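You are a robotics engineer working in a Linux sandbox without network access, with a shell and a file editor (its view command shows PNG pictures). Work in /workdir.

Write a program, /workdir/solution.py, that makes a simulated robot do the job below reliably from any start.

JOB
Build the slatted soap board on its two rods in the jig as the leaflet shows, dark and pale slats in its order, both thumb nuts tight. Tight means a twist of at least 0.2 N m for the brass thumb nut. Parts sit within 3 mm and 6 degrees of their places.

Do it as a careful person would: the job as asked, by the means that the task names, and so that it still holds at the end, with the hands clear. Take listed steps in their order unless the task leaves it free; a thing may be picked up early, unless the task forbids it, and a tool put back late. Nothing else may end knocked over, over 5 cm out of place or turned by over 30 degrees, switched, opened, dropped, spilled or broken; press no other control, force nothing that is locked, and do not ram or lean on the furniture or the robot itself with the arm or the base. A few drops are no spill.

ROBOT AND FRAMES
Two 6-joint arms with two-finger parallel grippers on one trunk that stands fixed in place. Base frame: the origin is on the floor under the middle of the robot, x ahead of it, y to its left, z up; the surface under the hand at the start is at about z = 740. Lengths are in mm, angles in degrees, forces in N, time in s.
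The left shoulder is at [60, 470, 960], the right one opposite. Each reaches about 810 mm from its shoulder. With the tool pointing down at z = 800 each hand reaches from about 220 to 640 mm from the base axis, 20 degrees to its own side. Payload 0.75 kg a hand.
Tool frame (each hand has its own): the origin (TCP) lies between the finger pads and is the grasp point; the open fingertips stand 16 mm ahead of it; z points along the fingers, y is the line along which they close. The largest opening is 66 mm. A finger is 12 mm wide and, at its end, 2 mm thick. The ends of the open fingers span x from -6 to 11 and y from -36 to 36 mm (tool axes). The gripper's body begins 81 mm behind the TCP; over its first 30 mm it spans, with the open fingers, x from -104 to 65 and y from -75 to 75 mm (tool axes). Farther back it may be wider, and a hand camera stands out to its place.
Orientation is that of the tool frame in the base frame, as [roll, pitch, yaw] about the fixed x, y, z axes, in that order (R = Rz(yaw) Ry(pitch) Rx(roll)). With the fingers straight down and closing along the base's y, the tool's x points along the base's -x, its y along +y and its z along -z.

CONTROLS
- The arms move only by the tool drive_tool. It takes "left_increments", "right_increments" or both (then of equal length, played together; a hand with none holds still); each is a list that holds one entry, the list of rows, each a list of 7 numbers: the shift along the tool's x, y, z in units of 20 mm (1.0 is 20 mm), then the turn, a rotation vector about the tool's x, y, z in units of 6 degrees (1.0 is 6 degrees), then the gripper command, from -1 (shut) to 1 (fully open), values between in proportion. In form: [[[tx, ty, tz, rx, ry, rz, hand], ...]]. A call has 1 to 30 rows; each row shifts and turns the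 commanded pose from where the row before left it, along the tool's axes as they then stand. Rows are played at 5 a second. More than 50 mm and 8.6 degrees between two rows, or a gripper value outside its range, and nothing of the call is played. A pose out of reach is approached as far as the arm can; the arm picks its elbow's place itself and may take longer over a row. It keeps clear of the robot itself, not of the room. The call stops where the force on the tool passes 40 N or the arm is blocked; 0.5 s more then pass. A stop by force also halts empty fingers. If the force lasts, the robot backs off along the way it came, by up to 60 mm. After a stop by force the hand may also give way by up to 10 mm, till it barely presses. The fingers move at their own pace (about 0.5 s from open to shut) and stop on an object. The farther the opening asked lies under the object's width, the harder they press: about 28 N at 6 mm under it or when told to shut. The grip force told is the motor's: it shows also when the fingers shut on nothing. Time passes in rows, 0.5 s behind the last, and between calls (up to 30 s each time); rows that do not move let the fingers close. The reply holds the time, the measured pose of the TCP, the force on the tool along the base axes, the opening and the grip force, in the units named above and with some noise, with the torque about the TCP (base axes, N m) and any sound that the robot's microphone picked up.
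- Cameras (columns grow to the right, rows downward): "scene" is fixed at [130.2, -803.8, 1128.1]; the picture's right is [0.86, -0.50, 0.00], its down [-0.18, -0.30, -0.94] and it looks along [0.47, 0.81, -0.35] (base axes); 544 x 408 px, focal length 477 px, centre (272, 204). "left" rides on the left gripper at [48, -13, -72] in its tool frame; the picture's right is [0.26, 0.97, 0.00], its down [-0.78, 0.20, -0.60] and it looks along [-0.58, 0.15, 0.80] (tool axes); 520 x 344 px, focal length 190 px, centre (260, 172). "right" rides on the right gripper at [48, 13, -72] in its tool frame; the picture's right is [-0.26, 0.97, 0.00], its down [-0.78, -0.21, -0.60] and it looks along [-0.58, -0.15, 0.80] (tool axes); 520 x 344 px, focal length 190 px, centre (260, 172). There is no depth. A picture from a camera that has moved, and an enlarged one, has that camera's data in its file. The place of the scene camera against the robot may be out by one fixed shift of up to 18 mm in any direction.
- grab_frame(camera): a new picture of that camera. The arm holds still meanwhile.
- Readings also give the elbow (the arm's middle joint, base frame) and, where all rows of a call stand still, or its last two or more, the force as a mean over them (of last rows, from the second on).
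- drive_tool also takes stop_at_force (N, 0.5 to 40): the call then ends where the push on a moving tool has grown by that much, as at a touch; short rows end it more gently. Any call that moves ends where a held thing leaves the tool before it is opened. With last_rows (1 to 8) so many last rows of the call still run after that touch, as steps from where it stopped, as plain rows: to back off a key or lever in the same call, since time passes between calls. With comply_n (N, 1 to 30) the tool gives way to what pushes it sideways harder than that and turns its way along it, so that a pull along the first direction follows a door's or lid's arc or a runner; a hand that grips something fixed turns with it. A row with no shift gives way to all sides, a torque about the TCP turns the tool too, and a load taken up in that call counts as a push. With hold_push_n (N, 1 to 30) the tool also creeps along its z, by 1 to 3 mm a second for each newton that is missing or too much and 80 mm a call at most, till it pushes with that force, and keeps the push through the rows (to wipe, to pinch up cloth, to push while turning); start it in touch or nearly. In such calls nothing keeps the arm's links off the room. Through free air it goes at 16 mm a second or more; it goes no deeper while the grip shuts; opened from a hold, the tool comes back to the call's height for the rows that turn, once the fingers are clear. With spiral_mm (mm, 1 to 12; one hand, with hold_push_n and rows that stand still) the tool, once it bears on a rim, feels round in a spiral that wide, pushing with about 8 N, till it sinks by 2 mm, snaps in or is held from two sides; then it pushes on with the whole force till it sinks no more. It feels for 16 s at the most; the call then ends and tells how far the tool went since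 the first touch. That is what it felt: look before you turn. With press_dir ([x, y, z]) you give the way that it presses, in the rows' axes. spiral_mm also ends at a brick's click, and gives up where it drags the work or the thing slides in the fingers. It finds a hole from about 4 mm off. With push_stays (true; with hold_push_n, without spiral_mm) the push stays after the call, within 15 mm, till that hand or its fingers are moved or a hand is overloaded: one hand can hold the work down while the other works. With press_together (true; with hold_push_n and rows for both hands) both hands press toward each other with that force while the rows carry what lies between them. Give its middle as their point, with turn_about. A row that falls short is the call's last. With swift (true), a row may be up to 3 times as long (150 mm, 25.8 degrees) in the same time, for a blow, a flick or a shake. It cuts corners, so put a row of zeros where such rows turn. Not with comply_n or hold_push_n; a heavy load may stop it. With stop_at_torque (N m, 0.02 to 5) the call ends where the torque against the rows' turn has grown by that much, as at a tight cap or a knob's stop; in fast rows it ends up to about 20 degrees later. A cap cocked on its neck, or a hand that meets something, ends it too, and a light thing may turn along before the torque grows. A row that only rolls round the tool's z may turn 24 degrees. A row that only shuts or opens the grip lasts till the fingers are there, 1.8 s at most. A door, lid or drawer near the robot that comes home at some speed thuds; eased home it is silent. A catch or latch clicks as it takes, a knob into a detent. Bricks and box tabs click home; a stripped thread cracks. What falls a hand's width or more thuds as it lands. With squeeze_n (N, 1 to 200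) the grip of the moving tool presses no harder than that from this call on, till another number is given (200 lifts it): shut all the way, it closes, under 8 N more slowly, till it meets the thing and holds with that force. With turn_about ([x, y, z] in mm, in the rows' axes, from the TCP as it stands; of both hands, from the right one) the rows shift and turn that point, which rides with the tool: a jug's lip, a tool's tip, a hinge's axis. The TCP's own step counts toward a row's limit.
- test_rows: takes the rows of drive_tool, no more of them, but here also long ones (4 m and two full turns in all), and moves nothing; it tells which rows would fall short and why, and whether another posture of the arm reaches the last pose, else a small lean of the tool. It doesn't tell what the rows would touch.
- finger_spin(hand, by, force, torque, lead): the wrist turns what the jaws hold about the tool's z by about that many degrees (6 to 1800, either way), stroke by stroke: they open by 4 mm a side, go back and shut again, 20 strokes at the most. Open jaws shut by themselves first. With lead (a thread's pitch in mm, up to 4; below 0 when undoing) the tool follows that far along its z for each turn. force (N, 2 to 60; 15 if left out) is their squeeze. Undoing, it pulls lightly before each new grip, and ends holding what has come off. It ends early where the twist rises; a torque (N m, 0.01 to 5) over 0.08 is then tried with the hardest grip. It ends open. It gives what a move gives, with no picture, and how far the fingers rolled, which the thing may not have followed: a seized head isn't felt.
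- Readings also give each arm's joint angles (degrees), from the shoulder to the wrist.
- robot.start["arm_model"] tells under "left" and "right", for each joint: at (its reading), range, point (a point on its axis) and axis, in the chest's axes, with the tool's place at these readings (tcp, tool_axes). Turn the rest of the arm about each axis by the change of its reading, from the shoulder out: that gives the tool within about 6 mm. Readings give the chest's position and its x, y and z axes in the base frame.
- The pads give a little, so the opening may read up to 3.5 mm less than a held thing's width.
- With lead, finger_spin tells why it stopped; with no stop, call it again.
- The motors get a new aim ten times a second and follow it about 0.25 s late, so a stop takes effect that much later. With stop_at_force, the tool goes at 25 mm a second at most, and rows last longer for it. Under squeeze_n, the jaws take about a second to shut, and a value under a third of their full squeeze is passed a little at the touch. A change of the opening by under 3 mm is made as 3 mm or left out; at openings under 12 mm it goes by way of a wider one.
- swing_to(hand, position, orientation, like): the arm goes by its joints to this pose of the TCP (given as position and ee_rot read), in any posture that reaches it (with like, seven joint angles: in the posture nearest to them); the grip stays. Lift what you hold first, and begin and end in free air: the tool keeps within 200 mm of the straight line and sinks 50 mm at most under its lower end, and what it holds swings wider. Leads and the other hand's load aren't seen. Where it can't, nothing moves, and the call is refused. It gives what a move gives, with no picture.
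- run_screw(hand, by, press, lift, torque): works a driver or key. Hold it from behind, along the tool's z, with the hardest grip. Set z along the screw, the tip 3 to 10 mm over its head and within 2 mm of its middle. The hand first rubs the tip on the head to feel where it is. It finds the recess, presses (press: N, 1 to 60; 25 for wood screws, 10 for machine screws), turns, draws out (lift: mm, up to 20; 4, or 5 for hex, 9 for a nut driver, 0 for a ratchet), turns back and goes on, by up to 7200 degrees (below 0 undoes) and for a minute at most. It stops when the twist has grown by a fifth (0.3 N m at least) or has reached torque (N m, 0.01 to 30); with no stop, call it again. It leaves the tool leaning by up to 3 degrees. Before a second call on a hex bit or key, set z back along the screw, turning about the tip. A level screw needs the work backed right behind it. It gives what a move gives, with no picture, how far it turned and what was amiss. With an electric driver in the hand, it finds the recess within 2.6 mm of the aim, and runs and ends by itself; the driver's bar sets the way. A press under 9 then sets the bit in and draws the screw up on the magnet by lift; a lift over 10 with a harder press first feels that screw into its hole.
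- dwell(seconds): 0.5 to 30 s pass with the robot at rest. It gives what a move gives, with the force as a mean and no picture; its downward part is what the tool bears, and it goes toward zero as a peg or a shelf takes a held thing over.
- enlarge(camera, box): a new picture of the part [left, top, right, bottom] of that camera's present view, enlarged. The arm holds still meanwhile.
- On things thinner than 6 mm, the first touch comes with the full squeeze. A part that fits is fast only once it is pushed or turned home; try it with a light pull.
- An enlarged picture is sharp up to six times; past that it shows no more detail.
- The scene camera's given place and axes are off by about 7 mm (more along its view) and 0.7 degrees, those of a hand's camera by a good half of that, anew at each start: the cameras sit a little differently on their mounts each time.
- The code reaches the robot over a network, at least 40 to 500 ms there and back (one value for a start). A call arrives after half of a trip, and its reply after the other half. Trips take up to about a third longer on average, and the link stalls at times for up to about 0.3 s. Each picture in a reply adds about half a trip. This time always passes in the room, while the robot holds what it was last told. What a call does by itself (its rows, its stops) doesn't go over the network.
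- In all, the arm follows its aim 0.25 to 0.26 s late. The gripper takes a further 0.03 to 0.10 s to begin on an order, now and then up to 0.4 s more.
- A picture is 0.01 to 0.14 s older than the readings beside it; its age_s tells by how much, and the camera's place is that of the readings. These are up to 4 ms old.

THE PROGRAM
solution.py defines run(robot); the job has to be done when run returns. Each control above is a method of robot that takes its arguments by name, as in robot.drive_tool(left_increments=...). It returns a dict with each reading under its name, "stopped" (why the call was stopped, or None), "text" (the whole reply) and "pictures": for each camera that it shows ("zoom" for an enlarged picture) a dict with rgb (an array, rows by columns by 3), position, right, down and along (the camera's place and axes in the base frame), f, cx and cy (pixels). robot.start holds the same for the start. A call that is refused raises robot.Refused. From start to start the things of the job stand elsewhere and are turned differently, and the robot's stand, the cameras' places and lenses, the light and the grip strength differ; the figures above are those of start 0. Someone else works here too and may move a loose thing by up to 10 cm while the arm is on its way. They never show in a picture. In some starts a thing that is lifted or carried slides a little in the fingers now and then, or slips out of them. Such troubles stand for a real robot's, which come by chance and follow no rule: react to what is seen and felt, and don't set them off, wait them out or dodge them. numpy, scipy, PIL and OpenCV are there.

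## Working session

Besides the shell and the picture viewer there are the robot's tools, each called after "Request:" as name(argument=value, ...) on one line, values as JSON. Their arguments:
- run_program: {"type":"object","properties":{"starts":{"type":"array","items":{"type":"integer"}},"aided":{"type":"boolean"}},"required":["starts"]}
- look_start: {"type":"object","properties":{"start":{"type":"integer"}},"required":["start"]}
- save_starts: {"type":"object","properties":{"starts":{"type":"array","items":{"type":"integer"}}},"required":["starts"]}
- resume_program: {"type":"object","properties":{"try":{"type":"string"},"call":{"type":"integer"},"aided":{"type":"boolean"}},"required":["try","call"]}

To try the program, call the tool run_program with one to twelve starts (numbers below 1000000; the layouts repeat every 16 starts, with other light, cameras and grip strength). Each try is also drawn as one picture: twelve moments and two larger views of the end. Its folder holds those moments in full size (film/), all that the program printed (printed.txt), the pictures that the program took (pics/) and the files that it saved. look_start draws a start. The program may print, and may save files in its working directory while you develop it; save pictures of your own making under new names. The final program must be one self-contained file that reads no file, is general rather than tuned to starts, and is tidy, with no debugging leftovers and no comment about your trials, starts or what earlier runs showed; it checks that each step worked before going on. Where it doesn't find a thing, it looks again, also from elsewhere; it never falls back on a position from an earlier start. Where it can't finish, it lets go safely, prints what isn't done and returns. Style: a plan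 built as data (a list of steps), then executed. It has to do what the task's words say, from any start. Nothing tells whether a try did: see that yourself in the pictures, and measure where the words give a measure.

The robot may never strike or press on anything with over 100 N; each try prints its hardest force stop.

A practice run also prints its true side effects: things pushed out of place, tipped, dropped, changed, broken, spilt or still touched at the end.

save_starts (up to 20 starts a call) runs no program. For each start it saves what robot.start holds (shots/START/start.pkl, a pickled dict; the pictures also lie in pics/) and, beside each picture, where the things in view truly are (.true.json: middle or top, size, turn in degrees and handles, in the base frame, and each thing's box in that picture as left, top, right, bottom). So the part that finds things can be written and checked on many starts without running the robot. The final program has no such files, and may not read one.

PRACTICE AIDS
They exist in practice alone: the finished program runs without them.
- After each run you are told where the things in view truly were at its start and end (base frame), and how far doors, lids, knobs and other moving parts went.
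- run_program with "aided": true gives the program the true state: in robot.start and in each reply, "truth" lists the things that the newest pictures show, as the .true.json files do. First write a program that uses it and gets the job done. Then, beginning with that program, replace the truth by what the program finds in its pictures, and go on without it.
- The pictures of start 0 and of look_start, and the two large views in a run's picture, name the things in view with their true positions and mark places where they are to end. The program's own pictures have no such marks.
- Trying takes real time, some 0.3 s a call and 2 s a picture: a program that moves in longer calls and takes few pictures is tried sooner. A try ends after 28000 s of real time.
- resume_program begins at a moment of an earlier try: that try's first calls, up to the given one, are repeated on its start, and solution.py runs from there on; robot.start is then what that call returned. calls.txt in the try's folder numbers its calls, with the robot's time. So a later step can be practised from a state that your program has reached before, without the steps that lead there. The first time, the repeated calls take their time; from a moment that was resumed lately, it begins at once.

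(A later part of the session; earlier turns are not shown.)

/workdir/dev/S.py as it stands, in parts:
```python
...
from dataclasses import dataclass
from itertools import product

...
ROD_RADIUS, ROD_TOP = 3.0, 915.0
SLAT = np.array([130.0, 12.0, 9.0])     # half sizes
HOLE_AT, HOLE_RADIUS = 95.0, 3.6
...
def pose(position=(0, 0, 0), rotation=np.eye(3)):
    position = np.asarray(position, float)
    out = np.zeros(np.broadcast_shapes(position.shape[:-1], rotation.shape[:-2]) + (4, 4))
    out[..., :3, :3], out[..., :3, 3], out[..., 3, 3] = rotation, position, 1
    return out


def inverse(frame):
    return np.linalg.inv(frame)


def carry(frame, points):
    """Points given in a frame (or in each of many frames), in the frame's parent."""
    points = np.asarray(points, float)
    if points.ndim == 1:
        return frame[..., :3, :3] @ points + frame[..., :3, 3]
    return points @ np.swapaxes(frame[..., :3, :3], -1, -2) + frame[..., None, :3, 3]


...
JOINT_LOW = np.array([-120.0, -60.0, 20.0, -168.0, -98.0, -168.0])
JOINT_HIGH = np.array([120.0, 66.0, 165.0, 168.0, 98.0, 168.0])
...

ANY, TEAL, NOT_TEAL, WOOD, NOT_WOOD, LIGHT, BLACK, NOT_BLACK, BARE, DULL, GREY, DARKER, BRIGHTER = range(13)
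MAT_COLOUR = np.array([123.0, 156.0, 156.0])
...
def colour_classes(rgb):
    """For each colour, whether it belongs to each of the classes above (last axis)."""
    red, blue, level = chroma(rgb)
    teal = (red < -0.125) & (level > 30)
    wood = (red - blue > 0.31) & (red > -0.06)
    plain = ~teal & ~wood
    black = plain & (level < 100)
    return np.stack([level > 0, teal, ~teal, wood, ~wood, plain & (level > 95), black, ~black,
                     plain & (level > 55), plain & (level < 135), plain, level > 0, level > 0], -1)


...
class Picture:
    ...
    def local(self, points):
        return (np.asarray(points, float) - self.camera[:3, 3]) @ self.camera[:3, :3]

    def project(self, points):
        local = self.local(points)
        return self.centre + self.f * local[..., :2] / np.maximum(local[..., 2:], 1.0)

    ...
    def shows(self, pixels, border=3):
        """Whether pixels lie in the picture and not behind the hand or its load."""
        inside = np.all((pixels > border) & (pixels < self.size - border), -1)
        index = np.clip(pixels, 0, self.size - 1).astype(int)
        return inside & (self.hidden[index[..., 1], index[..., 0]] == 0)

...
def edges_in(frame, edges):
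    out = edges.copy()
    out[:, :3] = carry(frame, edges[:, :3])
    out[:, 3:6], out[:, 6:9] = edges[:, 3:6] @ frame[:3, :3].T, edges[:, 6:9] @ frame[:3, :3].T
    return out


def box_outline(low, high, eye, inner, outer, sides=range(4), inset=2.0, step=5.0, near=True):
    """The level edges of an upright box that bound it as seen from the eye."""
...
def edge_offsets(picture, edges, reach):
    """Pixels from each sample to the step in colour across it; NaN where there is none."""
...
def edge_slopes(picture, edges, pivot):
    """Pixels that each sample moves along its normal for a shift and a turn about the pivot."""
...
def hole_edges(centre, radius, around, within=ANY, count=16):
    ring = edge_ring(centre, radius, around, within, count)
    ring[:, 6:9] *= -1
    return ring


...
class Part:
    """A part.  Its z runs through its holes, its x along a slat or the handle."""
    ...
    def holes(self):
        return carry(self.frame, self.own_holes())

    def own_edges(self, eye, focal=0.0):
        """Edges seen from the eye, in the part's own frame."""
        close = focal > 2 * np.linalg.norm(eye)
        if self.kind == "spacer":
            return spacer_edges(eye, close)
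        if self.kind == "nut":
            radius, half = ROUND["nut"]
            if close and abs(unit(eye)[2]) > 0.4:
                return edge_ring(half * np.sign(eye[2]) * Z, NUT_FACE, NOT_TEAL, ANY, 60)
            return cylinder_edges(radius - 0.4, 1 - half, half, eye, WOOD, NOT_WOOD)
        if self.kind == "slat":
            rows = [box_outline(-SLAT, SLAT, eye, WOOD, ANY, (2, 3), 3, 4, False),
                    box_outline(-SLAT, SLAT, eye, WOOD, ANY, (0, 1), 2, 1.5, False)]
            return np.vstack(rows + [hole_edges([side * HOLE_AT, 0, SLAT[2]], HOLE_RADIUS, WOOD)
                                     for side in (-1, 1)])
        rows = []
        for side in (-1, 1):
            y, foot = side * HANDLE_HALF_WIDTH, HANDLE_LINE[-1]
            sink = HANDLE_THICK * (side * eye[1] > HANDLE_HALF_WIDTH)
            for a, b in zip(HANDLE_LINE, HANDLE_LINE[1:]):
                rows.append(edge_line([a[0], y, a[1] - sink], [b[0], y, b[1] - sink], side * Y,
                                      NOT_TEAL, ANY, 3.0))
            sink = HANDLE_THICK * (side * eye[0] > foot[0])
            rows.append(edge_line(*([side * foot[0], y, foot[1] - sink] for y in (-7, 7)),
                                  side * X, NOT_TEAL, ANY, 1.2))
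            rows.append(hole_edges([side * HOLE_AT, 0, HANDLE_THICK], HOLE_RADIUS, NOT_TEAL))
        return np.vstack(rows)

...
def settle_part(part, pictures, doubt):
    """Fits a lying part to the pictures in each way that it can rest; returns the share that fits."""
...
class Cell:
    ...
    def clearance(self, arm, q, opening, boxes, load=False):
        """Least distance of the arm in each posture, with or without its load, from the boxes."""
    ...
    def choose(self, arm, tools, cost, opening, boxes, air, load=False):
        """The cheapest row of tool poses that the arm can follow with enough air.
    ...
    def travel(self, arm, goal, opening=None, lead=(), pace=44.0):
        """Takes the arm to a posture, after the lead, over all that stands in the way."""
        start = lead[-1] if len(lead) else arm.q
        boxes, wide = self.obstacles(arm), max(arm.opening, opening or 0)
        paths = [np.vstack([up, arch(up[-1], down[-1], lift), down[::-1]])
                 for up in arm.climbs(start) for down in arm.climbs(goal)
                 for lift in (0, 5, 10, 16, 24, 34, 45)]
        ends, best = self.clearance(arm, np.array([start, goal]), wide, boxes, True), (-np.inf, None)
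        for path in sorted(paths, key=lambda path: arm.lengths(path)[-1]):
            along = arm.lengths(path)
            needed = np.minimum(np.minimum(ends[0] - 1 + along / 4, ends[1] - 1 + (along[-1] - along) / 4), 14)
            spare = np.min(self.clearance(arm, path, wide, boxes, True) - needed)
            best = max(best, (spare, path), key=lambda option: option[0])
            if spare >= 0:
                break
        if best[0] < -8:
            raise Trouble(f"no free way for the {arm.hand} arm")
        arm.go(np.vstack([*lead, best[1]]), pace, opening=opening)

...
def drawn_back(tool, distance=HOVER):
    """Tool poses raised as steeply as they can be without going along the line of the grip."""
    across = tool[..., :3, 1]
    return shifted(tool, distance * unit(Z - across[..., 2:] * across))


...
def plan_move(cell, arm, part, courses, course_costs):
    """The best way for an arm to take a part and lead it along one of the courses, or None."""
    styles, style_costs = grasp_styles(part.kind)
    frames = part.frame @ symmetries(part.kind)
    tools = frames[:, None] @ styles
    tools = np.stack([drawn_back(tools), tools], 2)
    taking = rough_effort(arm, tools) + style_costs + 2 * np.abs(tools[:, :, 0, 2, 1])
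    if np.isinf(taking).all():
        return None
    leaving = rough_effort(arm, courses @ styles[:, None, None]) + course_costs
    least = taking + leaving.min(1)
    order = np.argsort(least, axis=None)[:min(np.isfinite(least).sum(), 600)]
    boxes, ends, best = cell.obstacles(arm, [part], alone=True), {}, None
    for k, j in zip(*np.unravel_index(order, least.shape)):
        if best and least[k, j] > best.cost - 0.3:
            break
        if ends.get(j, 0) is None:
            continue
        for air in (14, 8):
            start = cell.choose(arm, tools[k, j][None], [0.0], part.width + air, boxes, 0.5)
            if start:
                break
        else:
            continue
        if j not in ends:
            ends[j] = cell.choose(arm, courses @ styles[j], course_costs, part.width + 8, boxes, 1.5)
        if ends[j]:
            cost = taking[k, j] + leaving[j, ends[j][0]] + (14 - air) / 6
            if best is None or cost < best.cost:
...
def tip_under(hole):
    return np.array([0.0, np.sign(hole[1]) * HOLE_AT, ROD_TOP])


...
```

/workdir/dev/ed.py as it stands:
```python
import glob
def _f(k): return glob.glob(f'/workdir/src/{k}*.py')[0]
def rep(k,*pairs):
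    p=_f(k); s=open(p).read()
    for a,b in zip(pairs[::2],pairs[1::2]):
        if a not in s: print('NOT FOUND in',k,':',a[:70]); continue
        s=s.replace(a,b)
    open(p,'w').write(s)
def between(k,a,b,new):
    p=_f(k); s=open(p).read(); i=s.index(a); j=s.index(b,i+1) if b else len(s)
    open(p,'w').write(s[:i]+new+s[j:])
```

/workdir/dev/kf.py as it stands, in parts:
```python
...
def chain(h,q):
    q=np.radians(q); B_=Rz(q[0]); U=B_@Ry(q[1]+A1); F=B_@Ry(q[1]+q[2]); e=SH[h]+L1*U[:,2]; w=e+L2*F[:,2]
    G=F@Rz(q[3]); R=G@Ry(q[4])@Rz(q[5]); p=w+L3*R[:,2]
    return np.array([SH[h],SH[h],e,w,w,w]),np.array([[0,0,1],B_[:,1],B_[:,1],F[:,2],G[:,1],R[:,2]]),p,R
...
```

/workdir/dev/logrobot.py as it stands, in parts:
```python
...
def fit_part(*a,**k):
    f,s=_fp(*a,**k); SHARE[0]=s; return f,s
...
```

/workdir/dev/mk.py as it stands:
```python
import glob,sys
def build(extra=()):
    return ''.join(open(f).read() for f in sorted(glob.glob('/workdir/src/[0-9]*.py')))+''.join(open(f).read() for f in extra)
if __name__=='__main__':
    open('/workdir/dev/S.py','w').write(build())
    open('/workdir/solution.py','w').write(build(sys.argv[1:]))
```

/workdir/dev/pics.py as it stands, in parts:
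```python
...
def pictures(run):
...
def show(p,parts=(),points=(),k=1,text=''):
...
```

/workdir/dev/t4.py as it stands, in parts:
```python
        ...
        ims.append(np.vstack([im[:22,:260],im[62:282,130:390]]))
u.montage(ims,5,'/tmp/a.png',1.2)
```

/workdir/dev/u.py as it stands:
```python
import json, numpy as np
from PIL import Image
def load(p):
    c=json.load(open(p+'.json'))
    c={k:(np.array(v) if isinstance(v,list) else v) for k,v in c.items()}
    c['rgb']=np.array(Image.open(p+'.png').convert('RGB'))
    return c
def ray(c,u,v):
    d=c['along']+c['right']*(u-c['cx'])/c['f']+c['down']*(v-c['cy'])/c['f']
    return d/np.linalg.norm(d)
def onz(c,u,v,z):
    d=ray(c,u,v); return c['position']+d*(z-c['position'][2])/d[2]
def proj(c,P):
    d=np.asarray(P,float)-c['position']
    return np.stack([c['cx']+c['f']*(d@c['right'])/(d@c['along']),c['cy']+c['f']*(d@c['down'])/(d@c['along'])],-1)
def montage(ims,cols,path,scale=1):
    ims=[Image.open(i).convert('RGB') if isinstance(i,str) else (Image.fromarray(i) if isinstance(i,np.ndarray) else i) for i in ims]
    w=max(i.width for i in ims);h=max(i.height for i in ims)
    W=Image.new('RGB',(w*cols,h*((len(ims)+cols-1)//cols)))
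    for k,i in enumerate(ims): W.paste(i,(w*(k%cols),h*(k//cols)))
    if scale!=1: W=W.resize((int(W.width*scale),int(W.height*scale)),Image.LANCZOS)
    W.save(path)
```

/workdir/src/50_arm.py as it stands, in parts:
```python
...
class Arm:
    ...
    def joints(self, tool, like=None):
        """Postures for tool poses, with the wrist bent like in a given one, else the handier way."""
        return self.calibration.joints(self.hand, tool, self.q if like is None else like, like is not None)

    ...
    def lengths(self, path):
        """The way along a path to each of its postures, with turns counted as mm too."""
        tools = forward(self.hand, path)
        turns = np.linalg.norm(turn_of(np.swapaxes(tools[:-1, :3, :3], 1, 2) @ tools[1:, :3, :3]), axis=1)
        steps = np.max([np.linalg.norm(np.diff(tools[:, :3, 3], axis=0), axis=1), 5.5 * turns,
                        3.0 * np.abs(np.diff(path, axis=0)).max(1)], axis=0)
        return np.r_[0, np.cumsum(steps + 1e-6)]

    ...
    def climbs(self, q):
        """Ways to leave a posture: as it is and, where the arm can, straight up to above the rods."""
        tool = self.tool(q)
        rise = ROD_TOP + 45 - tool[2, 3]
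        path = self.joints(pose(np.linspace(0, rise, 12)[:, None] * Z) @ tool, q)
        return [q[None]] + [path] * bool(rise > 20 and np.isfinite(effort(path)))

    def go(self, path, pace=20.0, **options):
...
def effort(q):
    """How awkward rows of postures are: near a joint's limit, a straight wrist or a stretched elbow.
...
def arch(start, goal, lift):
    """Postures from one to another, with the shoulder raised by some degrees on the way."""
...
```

```bash
cd /workdir/dev; python3 - <<'EOF'
from ed import *
rep(70,"tools = np.stack([drawn_back(tools), tools], 2)","tools = np.stack([drawn_back(tools), tools, drawn_back(tools, 90)], 2)",
"""        for air in (14, 8):
            start = cell.choose(arm, tools[k, j][None], [0.0], part.width + air, boxes, 0.5)
""","""        for air, gaps in ((14, [12, 0.5, 12]), (8, [4, 0.5, 4])):
            start = cell.choose(arm, tools[k, j][None], [0.0], part.width + air, boxes, gaps)
""")
rep(50,'''        """Ways to leave a posture: as it is and, where the arm can, straight up to above the rods."""
        tool = self.tool(q)
        rise = ROD_TOP + 45 - tool[2, 3]
        path = self.joints(pose(np.linspace(0, rise, 12)[:, None] * Z) @ tool, q)
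        return [q[None]] + [path] * bool(rise > 20 and np.isfinite(effort(path)))
''','''        """Ways to leave a posture: as it is and, where the arm can, straight up a bit or over the rods."""
        tool = self.tool(q)
        paths = [self.joints(pose(np.linspace(0, rise, 10)[:, None] * Z) @ tool, q)
                 for rise in (60, ROD_TOP + 45 - tool[2, 3]) if rise >= 60]
        return [q[None]] + [path for path in paths if np.isfinite(effort(path))]
''')
rep(60,'''        ends, best = self.clearance(arm, np.array([start, goal]), wide, boxes, True), (-np.inf, None)
        for path in sorted(paths, key=lambda path: arm.lengths(path)[-1]):
''','''        paths.sort(key=lambda path: arm.lengths(path)[-1])
        ends, best = self.clearance(arm, np.array([start, goal]), wide, boxes, True), (-np.inf, None)
        for path in chain(paths, detours(start, goal)):
''')
rep(10,"from itertools import product","from itertools import chain, product")
open('../src/50_arm.py','a').write('''

def detours(start, goal, count=120):
    """Paths from one posture to another by way of two chance ones near them."""
    chance = np.random.default_rng(2)
    for _ in range(count):
        aside = chance.normal([0, -8, 0, 0, 0, 0], [7, 5, 8, 10, 10, 10], (2, 6))
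        first, second = np.clip([start, goal] + aside, JOINT_LOW, JOINT_HIGH)
        yield np.vstack([arch(start, first, 0), arch(first, second, chance.choice([0, 12, 25])),
                         arch(second, goal, 0)])
''')
EOF
python3 mk.py logrobot.py e3.py; python3 dry.py 0 8 11 4 | grep -E "Trace|Error|Troub|end t|take"
```

```text
35 take spacer right [ 103. -332.  753.] tilt 38 cost 0.3
58 take spacer right [ 123. -245.  753.] tilt 38 cost 0.3
85 take slat left [-30. 293. 757.] tilt 40 cost 0.5
124 take nut right [ -30. -298.  754.] tilt 38 cost 2.5
end t 187.6 calls 120
36 take spacer right [ -54. -105.  753.] tilt 38 cost 0.3
58 take spacer right [ -88. -319.  753.] tilt 42 cost 0.6
84 take slat left [-30. 293. 757.] tilt 52 cost 4.2
123 take nut right [-173.  -85.  754.] tilt 38 cost 2.6
end t 192.8 calls 123
36 take spacer right [ 111. -323.  753.] tilt 38 cost 0.2
59 take spacer left [-45.  21. 753.] tilt 38 cost 0.3
87 take slat left [-30. 347. 757.] tilt 8 cost 3.7
128 take nut right [  35. -313.  755.] tilt 38 cost 2.6
end t 197.4 calls 123
36 take spacer right [107.  -5. 753.] tilt 38 cost 0.3
57 take spacer right [  93. -201.  753.] tilt 38 cost 0.3
85 take slat left [-30. 293. 757.] tilt 48 cost 5.4
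124 take nut right [-167.  -31.  755.] tilt 34 cost 2.2
end t 202.6 calls 124
```

Request:
run_program(starts=[0,8,11])

```text
start 0: the program ran to its end; ended at 117 s after 63 calls; force stops 0; side effects: none; picture: runs/009_start0/film.png
truly, at the start (base frame, mm): slat spacer middle [566.0, -183.0, 753.0], turned -103.0 degrees; slat spacer middle [631.0, -432.0, 753.0], turned -103.0 degrees; pale ash slat middle [498.0, 193.0, 757.0], turned 0.0 degrees; slat spacer middle [414.0, -408.0, 753.0], turned 113.0 degrees; slat spacer middle [647.0, -240.0, 753.0], turned -4.0 degrees; dark teak slat middle [498.0, 85.0, 757.0], turned 0.0 degrees; slat spacer middle [329.0, -202.0, 749.0], turned 120.0 degrees; slat spacer middle [651.0, -345.0, 753.0], turned 11.0 degrees; dark teak slat middle [571.0, 348.0, 749.0], turned 1.0 degrees; slat spacer middle [501.0, -290.0, 753.0], turned -94.0 degrees; slat spacer middle [540.0, -399.0, 753.0], turned -97.0 degrees; pale ash slat middle [498.0, 247.0, 757.0], turned 0.0 degrees; slat spacer middle [577.0, -373.0, 753.0], turned 122.0 degrees; slat spacer middle [628.0, -128.0, 753.0], turned -8.0 degrees; dark teak slat middle [498.0, 139.0, 757.0], turned 0.0 degrees; steel hanging handle middle [421.0, -127.0, 763.0], turned 114.0 degrees
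truly, at the end (base frame, mm): slat spacer middle [566.0, -183.0, 753.0], turned -103.0 degrees; slat spacer middle [529.0, -194.0, 771.0], turned -54.0 degrees; pale ash slat middle [498.0, 193.0, 757.0], turned 0.0 degrees; slat spacer middle [414.0, -408.0, 753.0], turned 113.0 degrees; slat spacer middle [647.0, -240.0, 753.0], turned -4.0 degrees; dark teak slat middle [498.0, 85.0, 757.0], turned 0.0 degrees; slat spacer middle [329.0, -202.0, 749.0], turned 120.0 degrees; slat spacer middle [651.0, -345.0, 753.0], turned 11.0 degrees; dark teak slat middle [571.0, 348.0, 749.0], turned 1.0 degrees; slat spacer middle [501.0, -290.0, 753.0], turned -94.0 degrees; slat spacer middle [540.0, -399.0, 753.0], turned -97.0 degrees; pale ash slat middle [498.0, 247.0, 757.0], turned 0.0 degrees; slat spacer middle [529.0, -5.0, 771.0], turned -171.0 degrees; slat spacer middle [628.0, -128.0, 753.0], turned -8.0 degrees; dark teak slat middle [498.0, 139.0, 757.0], turned 0.0 degrees; steel hanging handle middle [421.0, -127.0, 763.0], turned 114.0 degrees
survey 32.0 [('slat', 5), ('handle', 1), ('nut', 2), ('spacer', 11)]
32 take spacer right [ 103. -332.  753.] tilt 38 cost 0.3
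50   settle 2 [-0.  -0.3 -0.1]
51   held 17.6 [ 0.1  0.1 -0.5]
54   pin right [ 0.3 -0.8]
54   grip spacer 0.94 [-0.2 -0.   1.8] [-0.1  0.3  0. ] holes [[-25.6, 6.6, 11.3]]
60   settle 3 [ 0.8 -0.1  0.5]
62   grip spacer 1.00 [-0.  -0.   0.2] [-0. -0.  0.] holes [[1.7, 0.3, -7.1]]
seated 67.6 0.8161764705882353 [0.77 0.21 0.58]
68 take spacer right [  49. -273.  754.] tilt 38 cost 0.3
81   settle 1 [0.2 0.5 0. ]
82   held 17.6 [-0.3  0.5 -0.1]
86   pin right [0.6 0.7]
86   grip spacer 0.94 [-1.  -0.   1.1] [-0.2  0.9  0. ] holes [[-23.2, -3.5, 10.8]]
94   settle 4 [-0.1  0.8 -2. ]
96   grip spacer 1.00 [-0.  -0.   0.1] [-0.1 -0.   0. ] holes [[1.9, 1.0, -3.2]]
99   settle 1 [-0.3 -0.4 -0.2]
101   grip spacer 0.94 [ 0. -0.  0.] [-0.1 -0.   0. ] holes [[0.9, 0.7, -6.0]]
seated 107.5 0.8235294117647058 [0.59 0.69 1.13]
108 take slat left [-30. 293. 757.] tilt 40 cost 0.4
Traceback (most recent call last):
  File "solution.py", line 1762, in run
    try: job(R)
         ~~~^^^
  File "solution.py", line 1809, in job
    mv=best(kind,seat,shade); take(c,mv); w=thread(c,mv); part=mv.part
                              ~~~~^^^^^^
  File "solution.py", line 1799, in take
    say('take',move.part.kind,move.arm.hand,c0.round(),'tilt %.0f cost %.1f'%(t,move.cost)); _take(cell,move); say('  held %.1f'%move.arm.opening,(move.part.centre-c0).round(1))
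                                                                                             ~~~~~^^^^^^^^^^^
  File "solution.py", line 1616, in take
    raise Missing(f"the {part.kind} is not where it was")
<run_path>.Missing: the slat is not where it was

end t 116.4 calls 63

start 8: the program ran to its end; ended at 40 s after 21 calls; force stops 0; side effects: none; picture: runs/009_start8/film.png
truly, at the start (base frame, mm): slat spacer middle [524.0, -205.0, 753.0], turned -51.0 degrees; slat spacer middle [382.0, -297.0, 750.0], turned -176.0 degrees; pale ash slat middle [548.0, 193.0, 757.0], turned 0.0 degrees; slat spacer middle [425.0, -332.0, 753.0], turned -40.0 degrees; slat spacer middle [666.0, -222.0, 753.0], turned 9.0 degrees; dark teak slat middle [548.0, 85.0, 757.0], turned 0.0 degrees; slat spacer middle [701.0, -359.0, 753.0], turned -148.0 degrees; slat spacer middle [423.0, -281.0, 753.0], turned -39.0 degrees; dark teak slat middle [548.0, 301.0, 757.0], turned 0.0 degrees; slat spacer middle [649.0, -77.0, 753.0], turned 89.0 degrees; slat spacer middle [490.0, -419.0, 753.0], turned 29.0 degrees; pale ash slat middle [548.0, 247.0, 757.0], turned 0.0 degrees; slat spacer middle [405.0, -386.0, 753.0], turned 80.0 degrees; slat spacer middle [520.0, -117.0, 753.0], turned -94.0 degrees; dark teak slat middle [548.0, 139.0, 757.0], turned 0.0 degrees; steel hanging handle middle [458.0, -100.0, 763.0], turned -90.0 degrees
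truly, at the end (base frame, mm): slat spacer middle [382.0, -297.0, 750.0], turned -176.0 degrees; pale ash slat middle [548.0, 193.0, 757.0], turned 0.0 degrees; slat spacer middle [425.0, -332.0, 753.0], turned -40.0 degrees; slat spacer middle [666.0, -222.0, 753.0], turned 9.0 degrees; dark teak slat middle [548.0, 85.0, 757.0], turned 0.0 degrees; slat spacer middle [649.0, -392.0, 753.0], turned -146.0 degrees; slat spacer middle [423.0, -281.0, 753.0], turned -40.0 degrees; dark teak slat middle [548.0, 301.0, 757.0], turned 0.0 degrees; slat spacer middle [649.0, -77.0, 753.0], turned 89.0 degrees; slat spacer middle [490.0, -419.0, 753.0], turned 28.0 degrees; pale ash slat middle [548.0, 247.0, 757.0], turned 0.0 degrees; slat spacer middle [405.0, -386.0, 753.0], turned 80.0 degrees; slat spacer middle [520.0, -117.0, 753.0], turned -94.0 degrees; dark teak slat middle [548.0, 139.0, 757.0], turned 0.0 degrees; steel hanging handle middle [458.0, -100.0, 763.0], turned -90.0 degrees; brass thumb nut middle [706.0, -291.0, 755.0], turned 48.0 degrees
survey 31.8 [('slat', 5), ('handle', 1), ('nut', 2), ('spacer', 10)]
32 take spacer right [ 123. -259.  753.] tilt 38 cost 0.3
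Traceback (most recent call last):
  File "solution.py", line 1762, in run
    try: job(R)
         ~~~^^^
  File "solution.py", line 1809, in job
    mv=best(kind,seat,shade); take(c,mv); w=thread(c,mv); part=mv.part
                              ~~~~^^^^^^
  File "solution.py", line 1799, in take
    say('take',move.part.kind,move.arm.hand,c0.round(),'tilt %.0f cost %.1f'%(t,move.cost)); _take(cell,move); say('  held %.1f'%move.arm.opening,(move.part.centre-c0).round(1))
                                                                                             ~~~~~^^^^^^^^^^^
  File "solution.py", line 1616, in take
    raise Missing(f"the {part.kind} is not where it was")
<run_path>.Missing: the spacer is not where it was

end t 39.3 calls 21

start 11: the program ran to its end; ended at 220 s after 105 calls; force stops 0; side effects: db slat is still touched; picture: runs/009_start11/film.png
truly, at the start (base frame, mm): slat spacer middle [433.0, 21.0, 753.0], turned -102.0 degrees; slat spacer middle [589.0, -323.0, 753.0], turned -56.0 degrees; pale ash slat middle [448.0, 293.0, 757.0], turned 0.0 degrees; slat spacer middle [520.0, -357.0, 753.0], turned -91.0 degrees; slat spacer middle [520.0, -71.0, 753.0], turned -41.0 degrees; dark teak slat middle [448.0, 185.0, 757.0], turned 0.0 degrees; slat spacer middle [355.0, -294.0, 753.0], turned 84.0 degrees; slat spacer middle [291.0, -220.0, 753.0], turned -86.0 degrees; dark teak slat middle [417.0, 428.0, 756.0], turned 10.0 degrees; slat spacer middle [431.0, -113.0, 753.0], turned -27.0 degrees; slat spacer middle [276.0, -27.0, 749.0], turned -87.0 degrees; pale ash slat middle [448.0, 347.0, 757.0], turned 0.0 degrees; slat spacer middle [303.0, -265.0, 753.0], turned 8.0 degrees; slat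 spacer middle [465.0, -168.0, 753.0], turned -176.0 degrees; dark teak slat middle [448.0, 239.0, 757.0], turned 0.0 degrees; steel hanging handle middle [347.0, 12.0, 763.0], turned 103.0 degrees
truly, at the end (base frame, mm): slat spacer middle [479.0, 96.0, 771.0], turned -92.0 degrees; slat spacer middle [478.0, -95.0, 771.0], turned -20.0 degrees; pale ash slat middle [448.0, 293.0, 757.0], turned 0.0 degrees; slat spacer middle [520.0, -357.0, 753.0], turned -92.0 degrees; slat spacer middle [520.0, -71.0, 753.0], turned -41.0 degrees; dark teak slat middle [448.0, 185.0, 757.0], turned 0.0 degrees; slat spacer middle [355.0, -294.0, 753.0], turned 84.0 degrees; slat spacer middle [291.0, -220.0, 753.0], turned -86.0 degrees; dark teak slat middle [417.0, 428.0, 756.0], turned 10.0 degrees; slat spacer middle [431.0, -113.0, 753.0], turned -27.0 degrees; slat spacer middle [276.0, -27.0, 749.0], turned -87.0 degrees; pale ash slat middle [477.0, 1.0, 921.0], turned 89.0 degrees; slat spacer middle [303.0, -265.0, 753.0], turned 8.0 degrees; slat spacer middle [465.0, -168.0, 753.0], turned -176.0 degrees; dark teak slat middle [448.0, 239.0, 757.0], turned 0.0 degrees; steel hanging handle middle [347.0, 12.0, 763.0], turned 103.0 degrees
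survey 38.3 [('slat', 5), ('handle', 1), ('nut', 2), ('spacer', 11)]
38 take spacer right [ 111. -323.  753.] tilt 38 cost 0.2
64   settle 3 [0.5 0.1 0.9]
65   held 17.7 [0.1 0.2 0.2]
68   pin right [ 0.6 -0.7]
68   grip spacer 0.89 [-1.3  0.1  1.3] [ 0.3  0.  -0. ] holes [[-21.1, 10.0, 7.8]]
78   settle 4 [ 1.5 -1.1 -0.8]
80   grip spacer 0.95 [-0.1 -0.   0.2] [0.  0.7 0. ] holes [[1.9, -0.4, -6.4]]
seated 87.6 0.8478260869565217 [ 0.34 -1.01  0.8 ]
88 take spacer left [-44.  21. 754.] tilt 38 cost 0.3
113   settle 3 [ 0.  -3.6  2.6]
114   held 17.9 [-0.5  0.6 -0.2]
117   pin left [ 0.4 -0. ]
117   grip spacer 1.00 [-2.  -0.   1.3] [-0.5  1.2  0. ] holes [[-25.7, 4.2, 12.8]]
123   settle 2 [ 0.  -0.1 -0.1]
125   grip spacer 0.95 [-0.   0.1  0.2] [ 0.   0.1 -0. ] holes [[2.9, 0.5, -6.9]]
seated 132.1 0.8346456692913385 [0.69 0.1  0.48]
132 take slat left [-30. 347. 757.] tilt 8 cost 3.8
150   settle 2 [ 1.2  0.4 -0.2]
151   held 23.2 [-0.9 -0.6  0.6]
161   pin left [-0.1 -1.3]
161   pin right [-0.7 -0.2]
161   grip slat 0.48 [ 0.   2.3 -3.2] [0.7 1.8 1.3] holes [[-21.0, 11.0, 10.4], [-17.5, 11.2, 3.8]]
172   settle 4 [-2.   0.8 -3. ]
174   grip slat 0.62 [-0.3 -1.4 -2.6] [ 0.   1.3 -0.7] holes [[1.0, -0.9, -5.7], [-0.9, -0.7, 2.9]]
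178   settle 1 [-0.7  0.1  0.4]
181   grip slat 0.62 [ 0.  -0.1  2.1] [ 0.1 -1.  -0.1] holes [[0.8, 0.5, -2.2], [0.1, 0.6, 3.0]]
192   settle 4 [-1.4  0.3  1.5]
194   grip slat 0.59 [0.1 0.6 1.6] [ 0.8 -0.7  0.2] holes [[2.2, -0.5, -5.4], [2.6, -0.4, -1.8]]
205   settle 4 [-1.4  1.3  1.2]
208   grip slat 0.54 [-0.   0.8  4.5] [ 0.9 -2.   0.3] holes [[2.6, -0.2, -3.4], [2.4, -0.1, 4.9]]
214   settle 1 [-0.2  0.6 -0.7]
216   grip slat 0.46 [-0.2  1.   4.7] [ 0.2 -2.8  0.6] holes [[1.2, -0.1, -3.1], [1.9, 0.2, 8.0]]
Traceback (most recent call last):
  File "solution.py", line 1762, in run
    try: job(R)
         ~~~^^^
  File "solution.py", line 1809, in job
    mv=best(kind,seat,shade); take(c,mv); w=thread(c,mv); part=mv.part
                                            ~~~~~~^^^^^^
  File "solution.py", line 1728, in thread
    enter(cell, move, watchers, 1 - first, [-7.0, 5.0][::order], [-7.5, -7.5])
    ~~~~~^^^^^^^^^^^^^^^^^^^^^^^^^^^^^^^^^^^^^^^^^^^^^^^^^^^^^^^^^^^^^^^^^^^^^
  File "solution.py", line 1715, in enter
    raise Trouble(f"the {part.kind} does not go on the rod")
<run_path>.Trouble: the slat does not go on the rod

end t 219.9 calls 105
```

```bash
cd /workdir/dev; cat > t5.py <<'EOF'
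from pics import *
ims=[]
P=pictures('../runs/009_start0'); part=Part('slat',pose([-30,293,757]))
for p in P[-2:]: ims.append(show(p,[part]))
P=pictures('../runs/009_start11'); L=[p for p in P if p.d['load'] and p.d['load'][0]=='slat']; i=P.index(L[0])
tool=None
for p in P[i:i+6]+P[-1:]:
    if p.hand=='left': g=p.tool@p.d['load'][1]
    ims.append(show(p,[Part('slat',g)]))
u.montage(ims,3,'/tmp/a.png')
EOF
python3 t5.py
```

```text
(no output)
```

View /tmp/a.png

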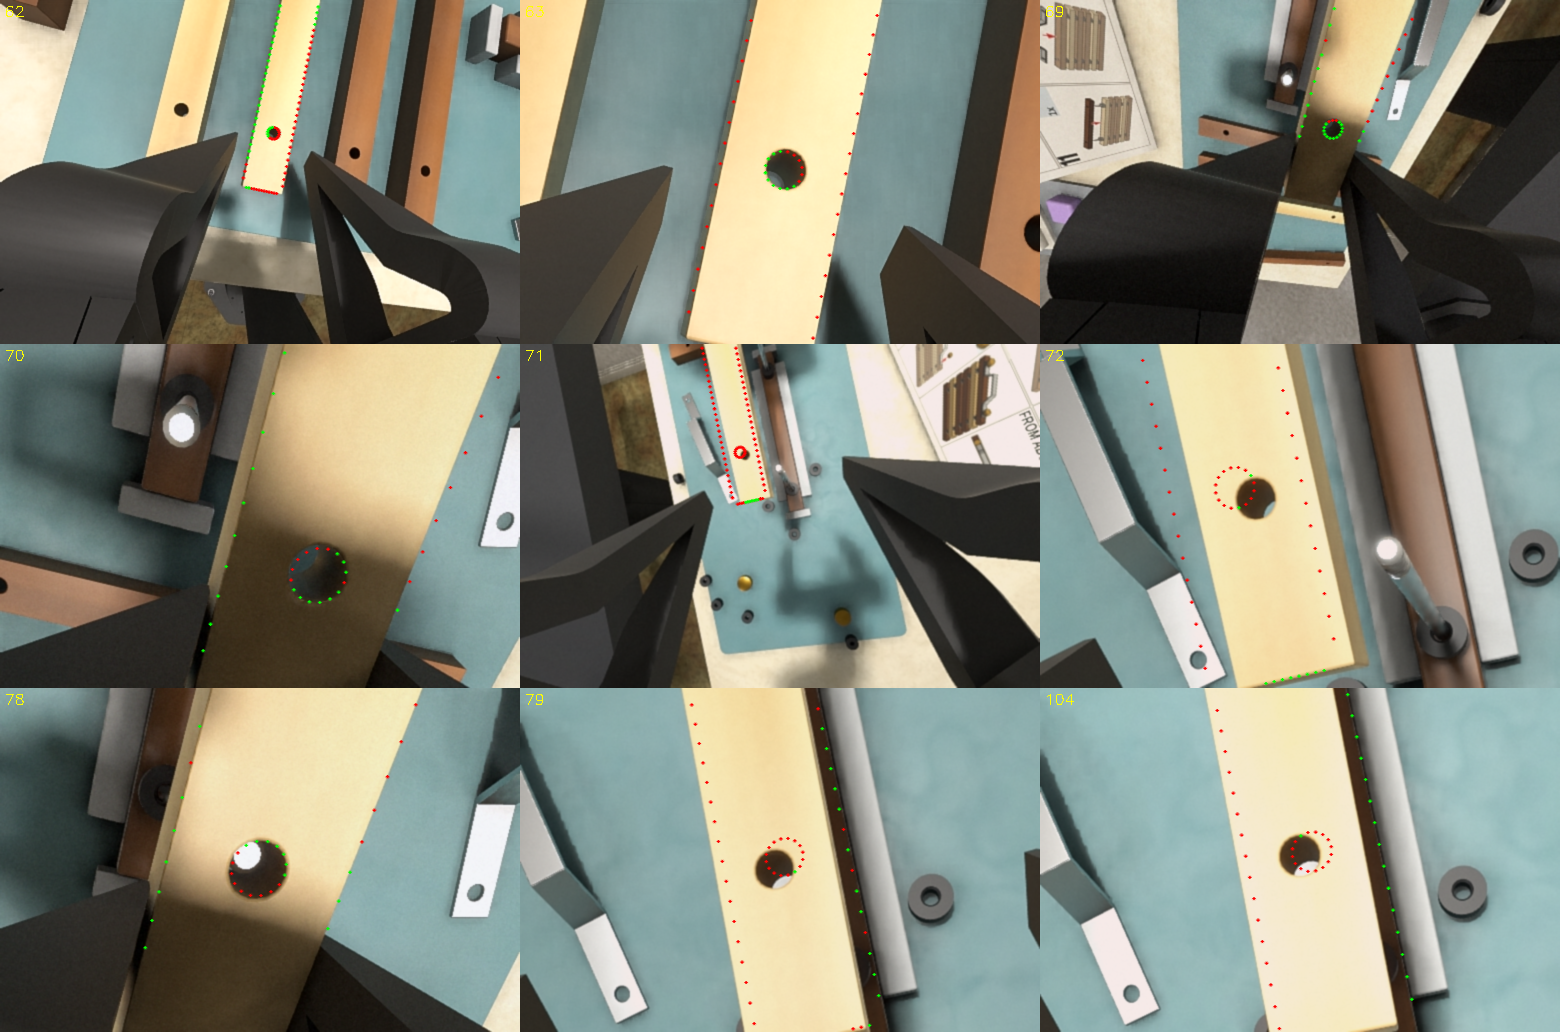

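```bash
cd /workdir/dev; python3 - <<'EOF'
from ed import *
rep(20,"ANY, TEAL, NOT_TEAL, WOOD, NOT_WOOD, LIGHT, BLACK, NOT_BLACK, BARE, DULL, GREY, DARKER, BRIGHTER = range(13)",
"(ANY, TEAL, NOT_TEAL, WOOD, NOT_WOOD, LIGHT, BLACK, NOT_BLACK, BARE, DULL, GREY, WARM,\n DARKER, BRIGHTER) = range(14)",
"plain & (level < 135), plain, level > 0, level > 0], -1)","plain & (level < 135), plain,\n                     wood | ((level > 190) & (red - blue > 0.05)), level > 0, level > 0], -1)")
rep(40,'''            rows = [box_outline(-SLAT, SLAT, eye, WOOD, ANY, (2, 3), 3, 4, False),
                    box_outline(-SLAT, SLAT, eye, WOOD, ANY, (0, 1), 2, 1.5, False)]
            return np.vstack(rows + [hole_edges([side * HOLE_AT, 0, SLAT[2]], HOLE_RADIUS, WOOD)
                                     for side in (-1, 1)])
''','''            rows = [box_outline(-SLAT, SLAT, eye, WARM, ANY, (2, 3), 3, 4, False),
                    box_outline(-SLAT, SLAT, eye, WARM, ANY, (0, 1), 2, 1.5, False)]
            return np.vstack(rows + [hole_edges([side * HOLE_AT, 0, SLAT[2]], HOLE_RADIUS, WARM, DARKER,
                                                32 if close else 12) for side in (-1, 1)])
''')
EOF
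python3 mk.py logrobot.py e3.py; cat > t6.py <<'EOF'
from pics import *
def residuals(part,p):
    own=part.own_edges(carry(inverse(part.frame),p.camera[:3,3]),p.f); e=edges_in(part.frame,own); ok=p.shows(p.project(e[:,:3]))&(p.local(e[:,:3])[:,2]>15); e,own=e[ok],own[ok]
    off=edge_offsets(p,e,np.full(len(e),8.)); sl=np.sum(edge_slopes(p,e,e[0,:3])[:,:3]*e[:,6:9],1); mm=off/sl; out={}
    eye=carry(inverse(part.frame),p.camera[:3,3])
    for name,m in (('y+',own[:,7]==1),('y-',own[:,7]==-1),('end',(np.abs(own[:,6])==1)&(np.abs(own[:,0])>105)),('hole',own[:,10]==DARKER)):
        m=m&((own[:,10]==DARKER)==(name=='hole'))
        if m.sum()>2: out[name]=round(float(np.nanmedian(mm[m])),2)
    return out,eye.round()
if __name__=='__main__':
  P=pictures('../runs/009_start0'); part=Part('slat',pose([-30,293,757])); print(settle_part(part,P[-2:],2.5),part.centre)
  for p in P[-2:]: print(residuals(part,p))
  P=pictures('../runs/009_start11'); L=[p for p in P if p.d['load'] and p.d['load'][0]=='slat']; i=P.index(L[0])
  part=Part('slat',pose([-30,347,757])); print(settle_part(part,P[i-2:i],2.5),part.centre)
  for p in P[i-2:i]: print(residuals(part,p))
  for a,b in [(i,i+4)]+[(j,j+2) for j in range(i+4,len(P),2)]:
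    part=Part('slat',P[a].tool@P[a].d['load'][1]); part.frame,sh=fit_part(part,P[a:b],np.diag([3,2,3,1,2,1.5])**2,6); print('%.2f'%sh,np.round([h-tip_under(h) for h in part.holes()],1).tolist(),[residuals(part,p)[0] for p in P[a:b] if p.f>300])
EOF
python3 t6.py; python3 - <<'EOF'
import pickle,numpy as np
np.set_printoptions(precision=2,suppress=True,linewidth=170,floatmode='fixed',sign=' ')
B,_=pickle.load(open('/workdir/runs/009_start11/band.pkl','rb')); last={}
for h,goal,way,q,aim,load in B:
    d=goal-last.get(h,goal); last[h]=q
    if np.abs(d).max()<12: print(h[0],'want',d,'way',''.join('-0+'[int(w)+1] for w in way),'miss',q-goal,'aim-goal',aim-goal)
EOF
```

```text
1.0 [-29.73 292.74 757.06]
({'y+': 0.02, 'y-': -0.0, 'end': -0.03, 'hole': -0.16}, array([-127.,   20.,  120.]))
({'y+': -0.03, 'y-': -0.03, 'hole': -0.28}, array([-127.,   20.,  120.]))
0.967479674796748 [-30.95 346.46 758.02]
({'y+': 0.04, 'y-': 0.01, 'end': 0.02, 'hole': -0.12}, array([ 79., -17., 109.]))
({'y+': -0.01, 'y-': -0.01, 'end': -0.01, 'hole': -0.2}, array([ 79., -17., 109.]))
0.80 [[-21.6, 10.8, 9.4], [-21.4, 11.0, 1.1]] [{'y+': 0.1, 'y-': -0.04, 'hole': -0.34}, {'y+': -0.06, 'y-': -0.41, 'end': -0.47, 'hole': -0.19}]
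0.75 [[1.1, -1.0, -5.6], [-1.0, -0.8, 3.3]] [{'y+': -0.04, 'y-': -0.05, 'hole': -0.33}, {'y+': 0.26, 'y-': 0.04, 'hole': -0.19}]
0.85 [[1.1, 0.7, -1.8], [0.3, 0.7, 2.6]] [{'y+': -0.04, 'y-': -0.13, 'hole': -0.19}, {'y+': 0.01, 'y-': -0.0, 'hole': -0.29}]
0.74 [[1.9, 0.2, -6.0], [1.9, 0.2, -5.0]] [{'y+': -0.04, 'y-': -0.01, 'hole': -0.29}, {'y+': -0.1, 'y-': -0.09, 'hole': -0.29}]
0.78 [[2.2, 0.3, -4.1], [0.8, 0.4, 1.6]] [{'y+': -0.03, 'y-': -0.02, 'hole': -0.27}, {'y+': -0.06, 'y-': -0.03, 'hole': -0.24}]
0.77 [[1.0, 0.5, -3.5], [-1.2, 0.6, 2.0]] [{'y+': -0.02, 'y-': -0.01, 'hole': -0.19}, {'y+': -0.05, 'y-': -0.01, 'hole': -0.27}]
r want [ 0.00  0.00  0.00  0.00  0.00  0.00] way --++-+ miss [-0.22  0.07 -0.07  0.10  0.45 -0.26] aim-goal [-0.10 -0.94 -0.44  0.03 -0.10  0.00]
l want [ 0.00  0.00  0.00  0.00  0.00  0.00] way +-+--- miss [ 0.11  0.30 -0.44  0.25  0.29 -0.19] aim-goal [ 0.10 -1.20 -0.41 -0.04 -0.10  0.00]
r want [-0.44  3.28 -0.95 -0.30  1.88  1.45] way -+--++ miss [ 0.17  0.09 -0.34  0.10 -0.29  0.08] aim-goal [-0.13 -0.16 -1.29 -0.17 -0.05 -0.05]
r want [-0.17 -0.09  0.34 -0.10  0.29 -0.08] way --+-+- miss [ 0.03  0.06 -0.26 -0.01  0.26 -0.11] aim-goal [-0.20 -2.12 -0.48 -0.22  0.07 -0.36]
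r want [-0.03 -0.06  0.26  0.01 -0.26  0.11] way 0-+0-+ miss [-0.04 -0.09 -0.06  0.09  0.02  0.14] aim-goal [-0.20 -2.16 -0.35 -0.14 -0.14 -0.05]
r want [-2.82  0.95 -1.03  0.19  1.86 -2.02] way -+-++- miss [-0.15  0.12 -0.51  0.14 -0.44 -0.33] aim-goal [-0.24 -0.38 -0.90 -0.11  0.06 -0.18]
r want [ 0.15 -0.12  0.51 -0.14  0.44  0.33] way +-+-++ miss [-0.18 -0.14  0.29  0.01  0.20 -0.00] aim-goal [-0.20 -2.16  0.03 -0.29  0.27  0.08]
r want [ 0.18  0.14 -0.29 -0.01 -0.20  0.00] way ++-0-0 miss [-0.18 -0.21  0.13 -0.04  0.16 -0.04] aim-goal [-0.11 -0.39 -0.73 -0.24  0.07  0.02]
r want [ 0.18  0.21 -0.13  0.04 -0.16  0.04] way ++-+-+ miss [-0.18  0.15 -0.08 -0.09  0.01  0.14] aim-goal [-0.04 -0.30 -0.79 -0.17  0.00  0.08]
l want [ 0.42  3.81 -0.62  2.25  2.40 -3.33] way ++-++- miss [-0.30  0.02  0.19  0.57 -0.05 -0.51] aim-goal [-0.30 -0.31 -0.74  0.60  0.09 -0.10]
l want [ 0.30 -0.02 -0.19 -0.57  0.05  0.51] way +0--++ miss [-0.28 -0.04  0.10 -0.25 -0.15 -0.07] aim-goal [-0.15 -1.25 -0.85  0.11  0.11 -0.81]
l want [ 0.28  0.04 -0.10  0.25  0.15  0.07] way +0-+++ miss [-0.16 -0.02 -0.47 -0.06  0.00 -0.18] aim-goal [-0.03 -1.25 -0.90  0.40  0.17 -0.77]
l want [ 2.02  4.02 -4.52  0.91  0.93  1.32] way ++-+++ miss [ 0.00  0.09 -0.07 -0.22  0.13  0.11] aim-goal [ 0.04  0.00 -1.00  0.42  0.23 -0.73]
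l want [-0.00 -0.09  0.07  0.22 -0.13 -0.11] way 0-++-- miss [-0.00  0.06 -0.09 -0.06 -0.09  0.04] aim-goal [ 0.05 -1.52 -0.51  0.51 -0.20  0.05]
l want [-0.42  2.40  0.93  0.04 -3.41 -0.07] way -++0-0 miss [ 0.04  0.05 -0.61  0.00  0.54 -0.42] aim-goal [ 0.02 -0.29 -0.40  0.14 -0.09 -0.32]
l want [-0.04 -0.05  0.61 -0.00 -0.54  0.42] way 0-+0-+ miss [-0.02  0.01 -0.03  0.25 -0.25 -0.64] aim-goal [-0.01 -1.90 -0.13  0.14 -0.36 -0.72]
l want [ 2.62  3.96 -4.60 -5.51 -1.57  4.46] way ++---+ miss [-0.07  0.66 -1.10  0.22  0.74 -0.24] aim-goal [ 0.10 -0.48 -0.53 -0.13 -0.33 -0.40]
l want [ 0.07 -0.66  1.10 -0.22 -0.74  0.24] way +-+--+ miss [-0.07  0.61 -0.48  0.17  0.19 -0.52] aim-goal [ 0.14 -2.15  0.40 -0.23 -0.62 -0.30]
l want [ 0.07 -0.61  0.48 -0.17 -0.19  0.52] way +-+--+ miss [-0.05  0.30 -0.36 -0.03 -0.20 -0.28] aim-goal [ 0.17 -2.44  0.60 -0.30 -0.70 -0.10]
l want [ 0.05 -0.30  0.36  0.03  0.20  0.28] way +-+0++ miss [-0.05  0.27  0.01  0.02  0.46  0.24] aim-goal [ 0.19 -2.56  0.74 -0.17 -0.11  0.02]
```

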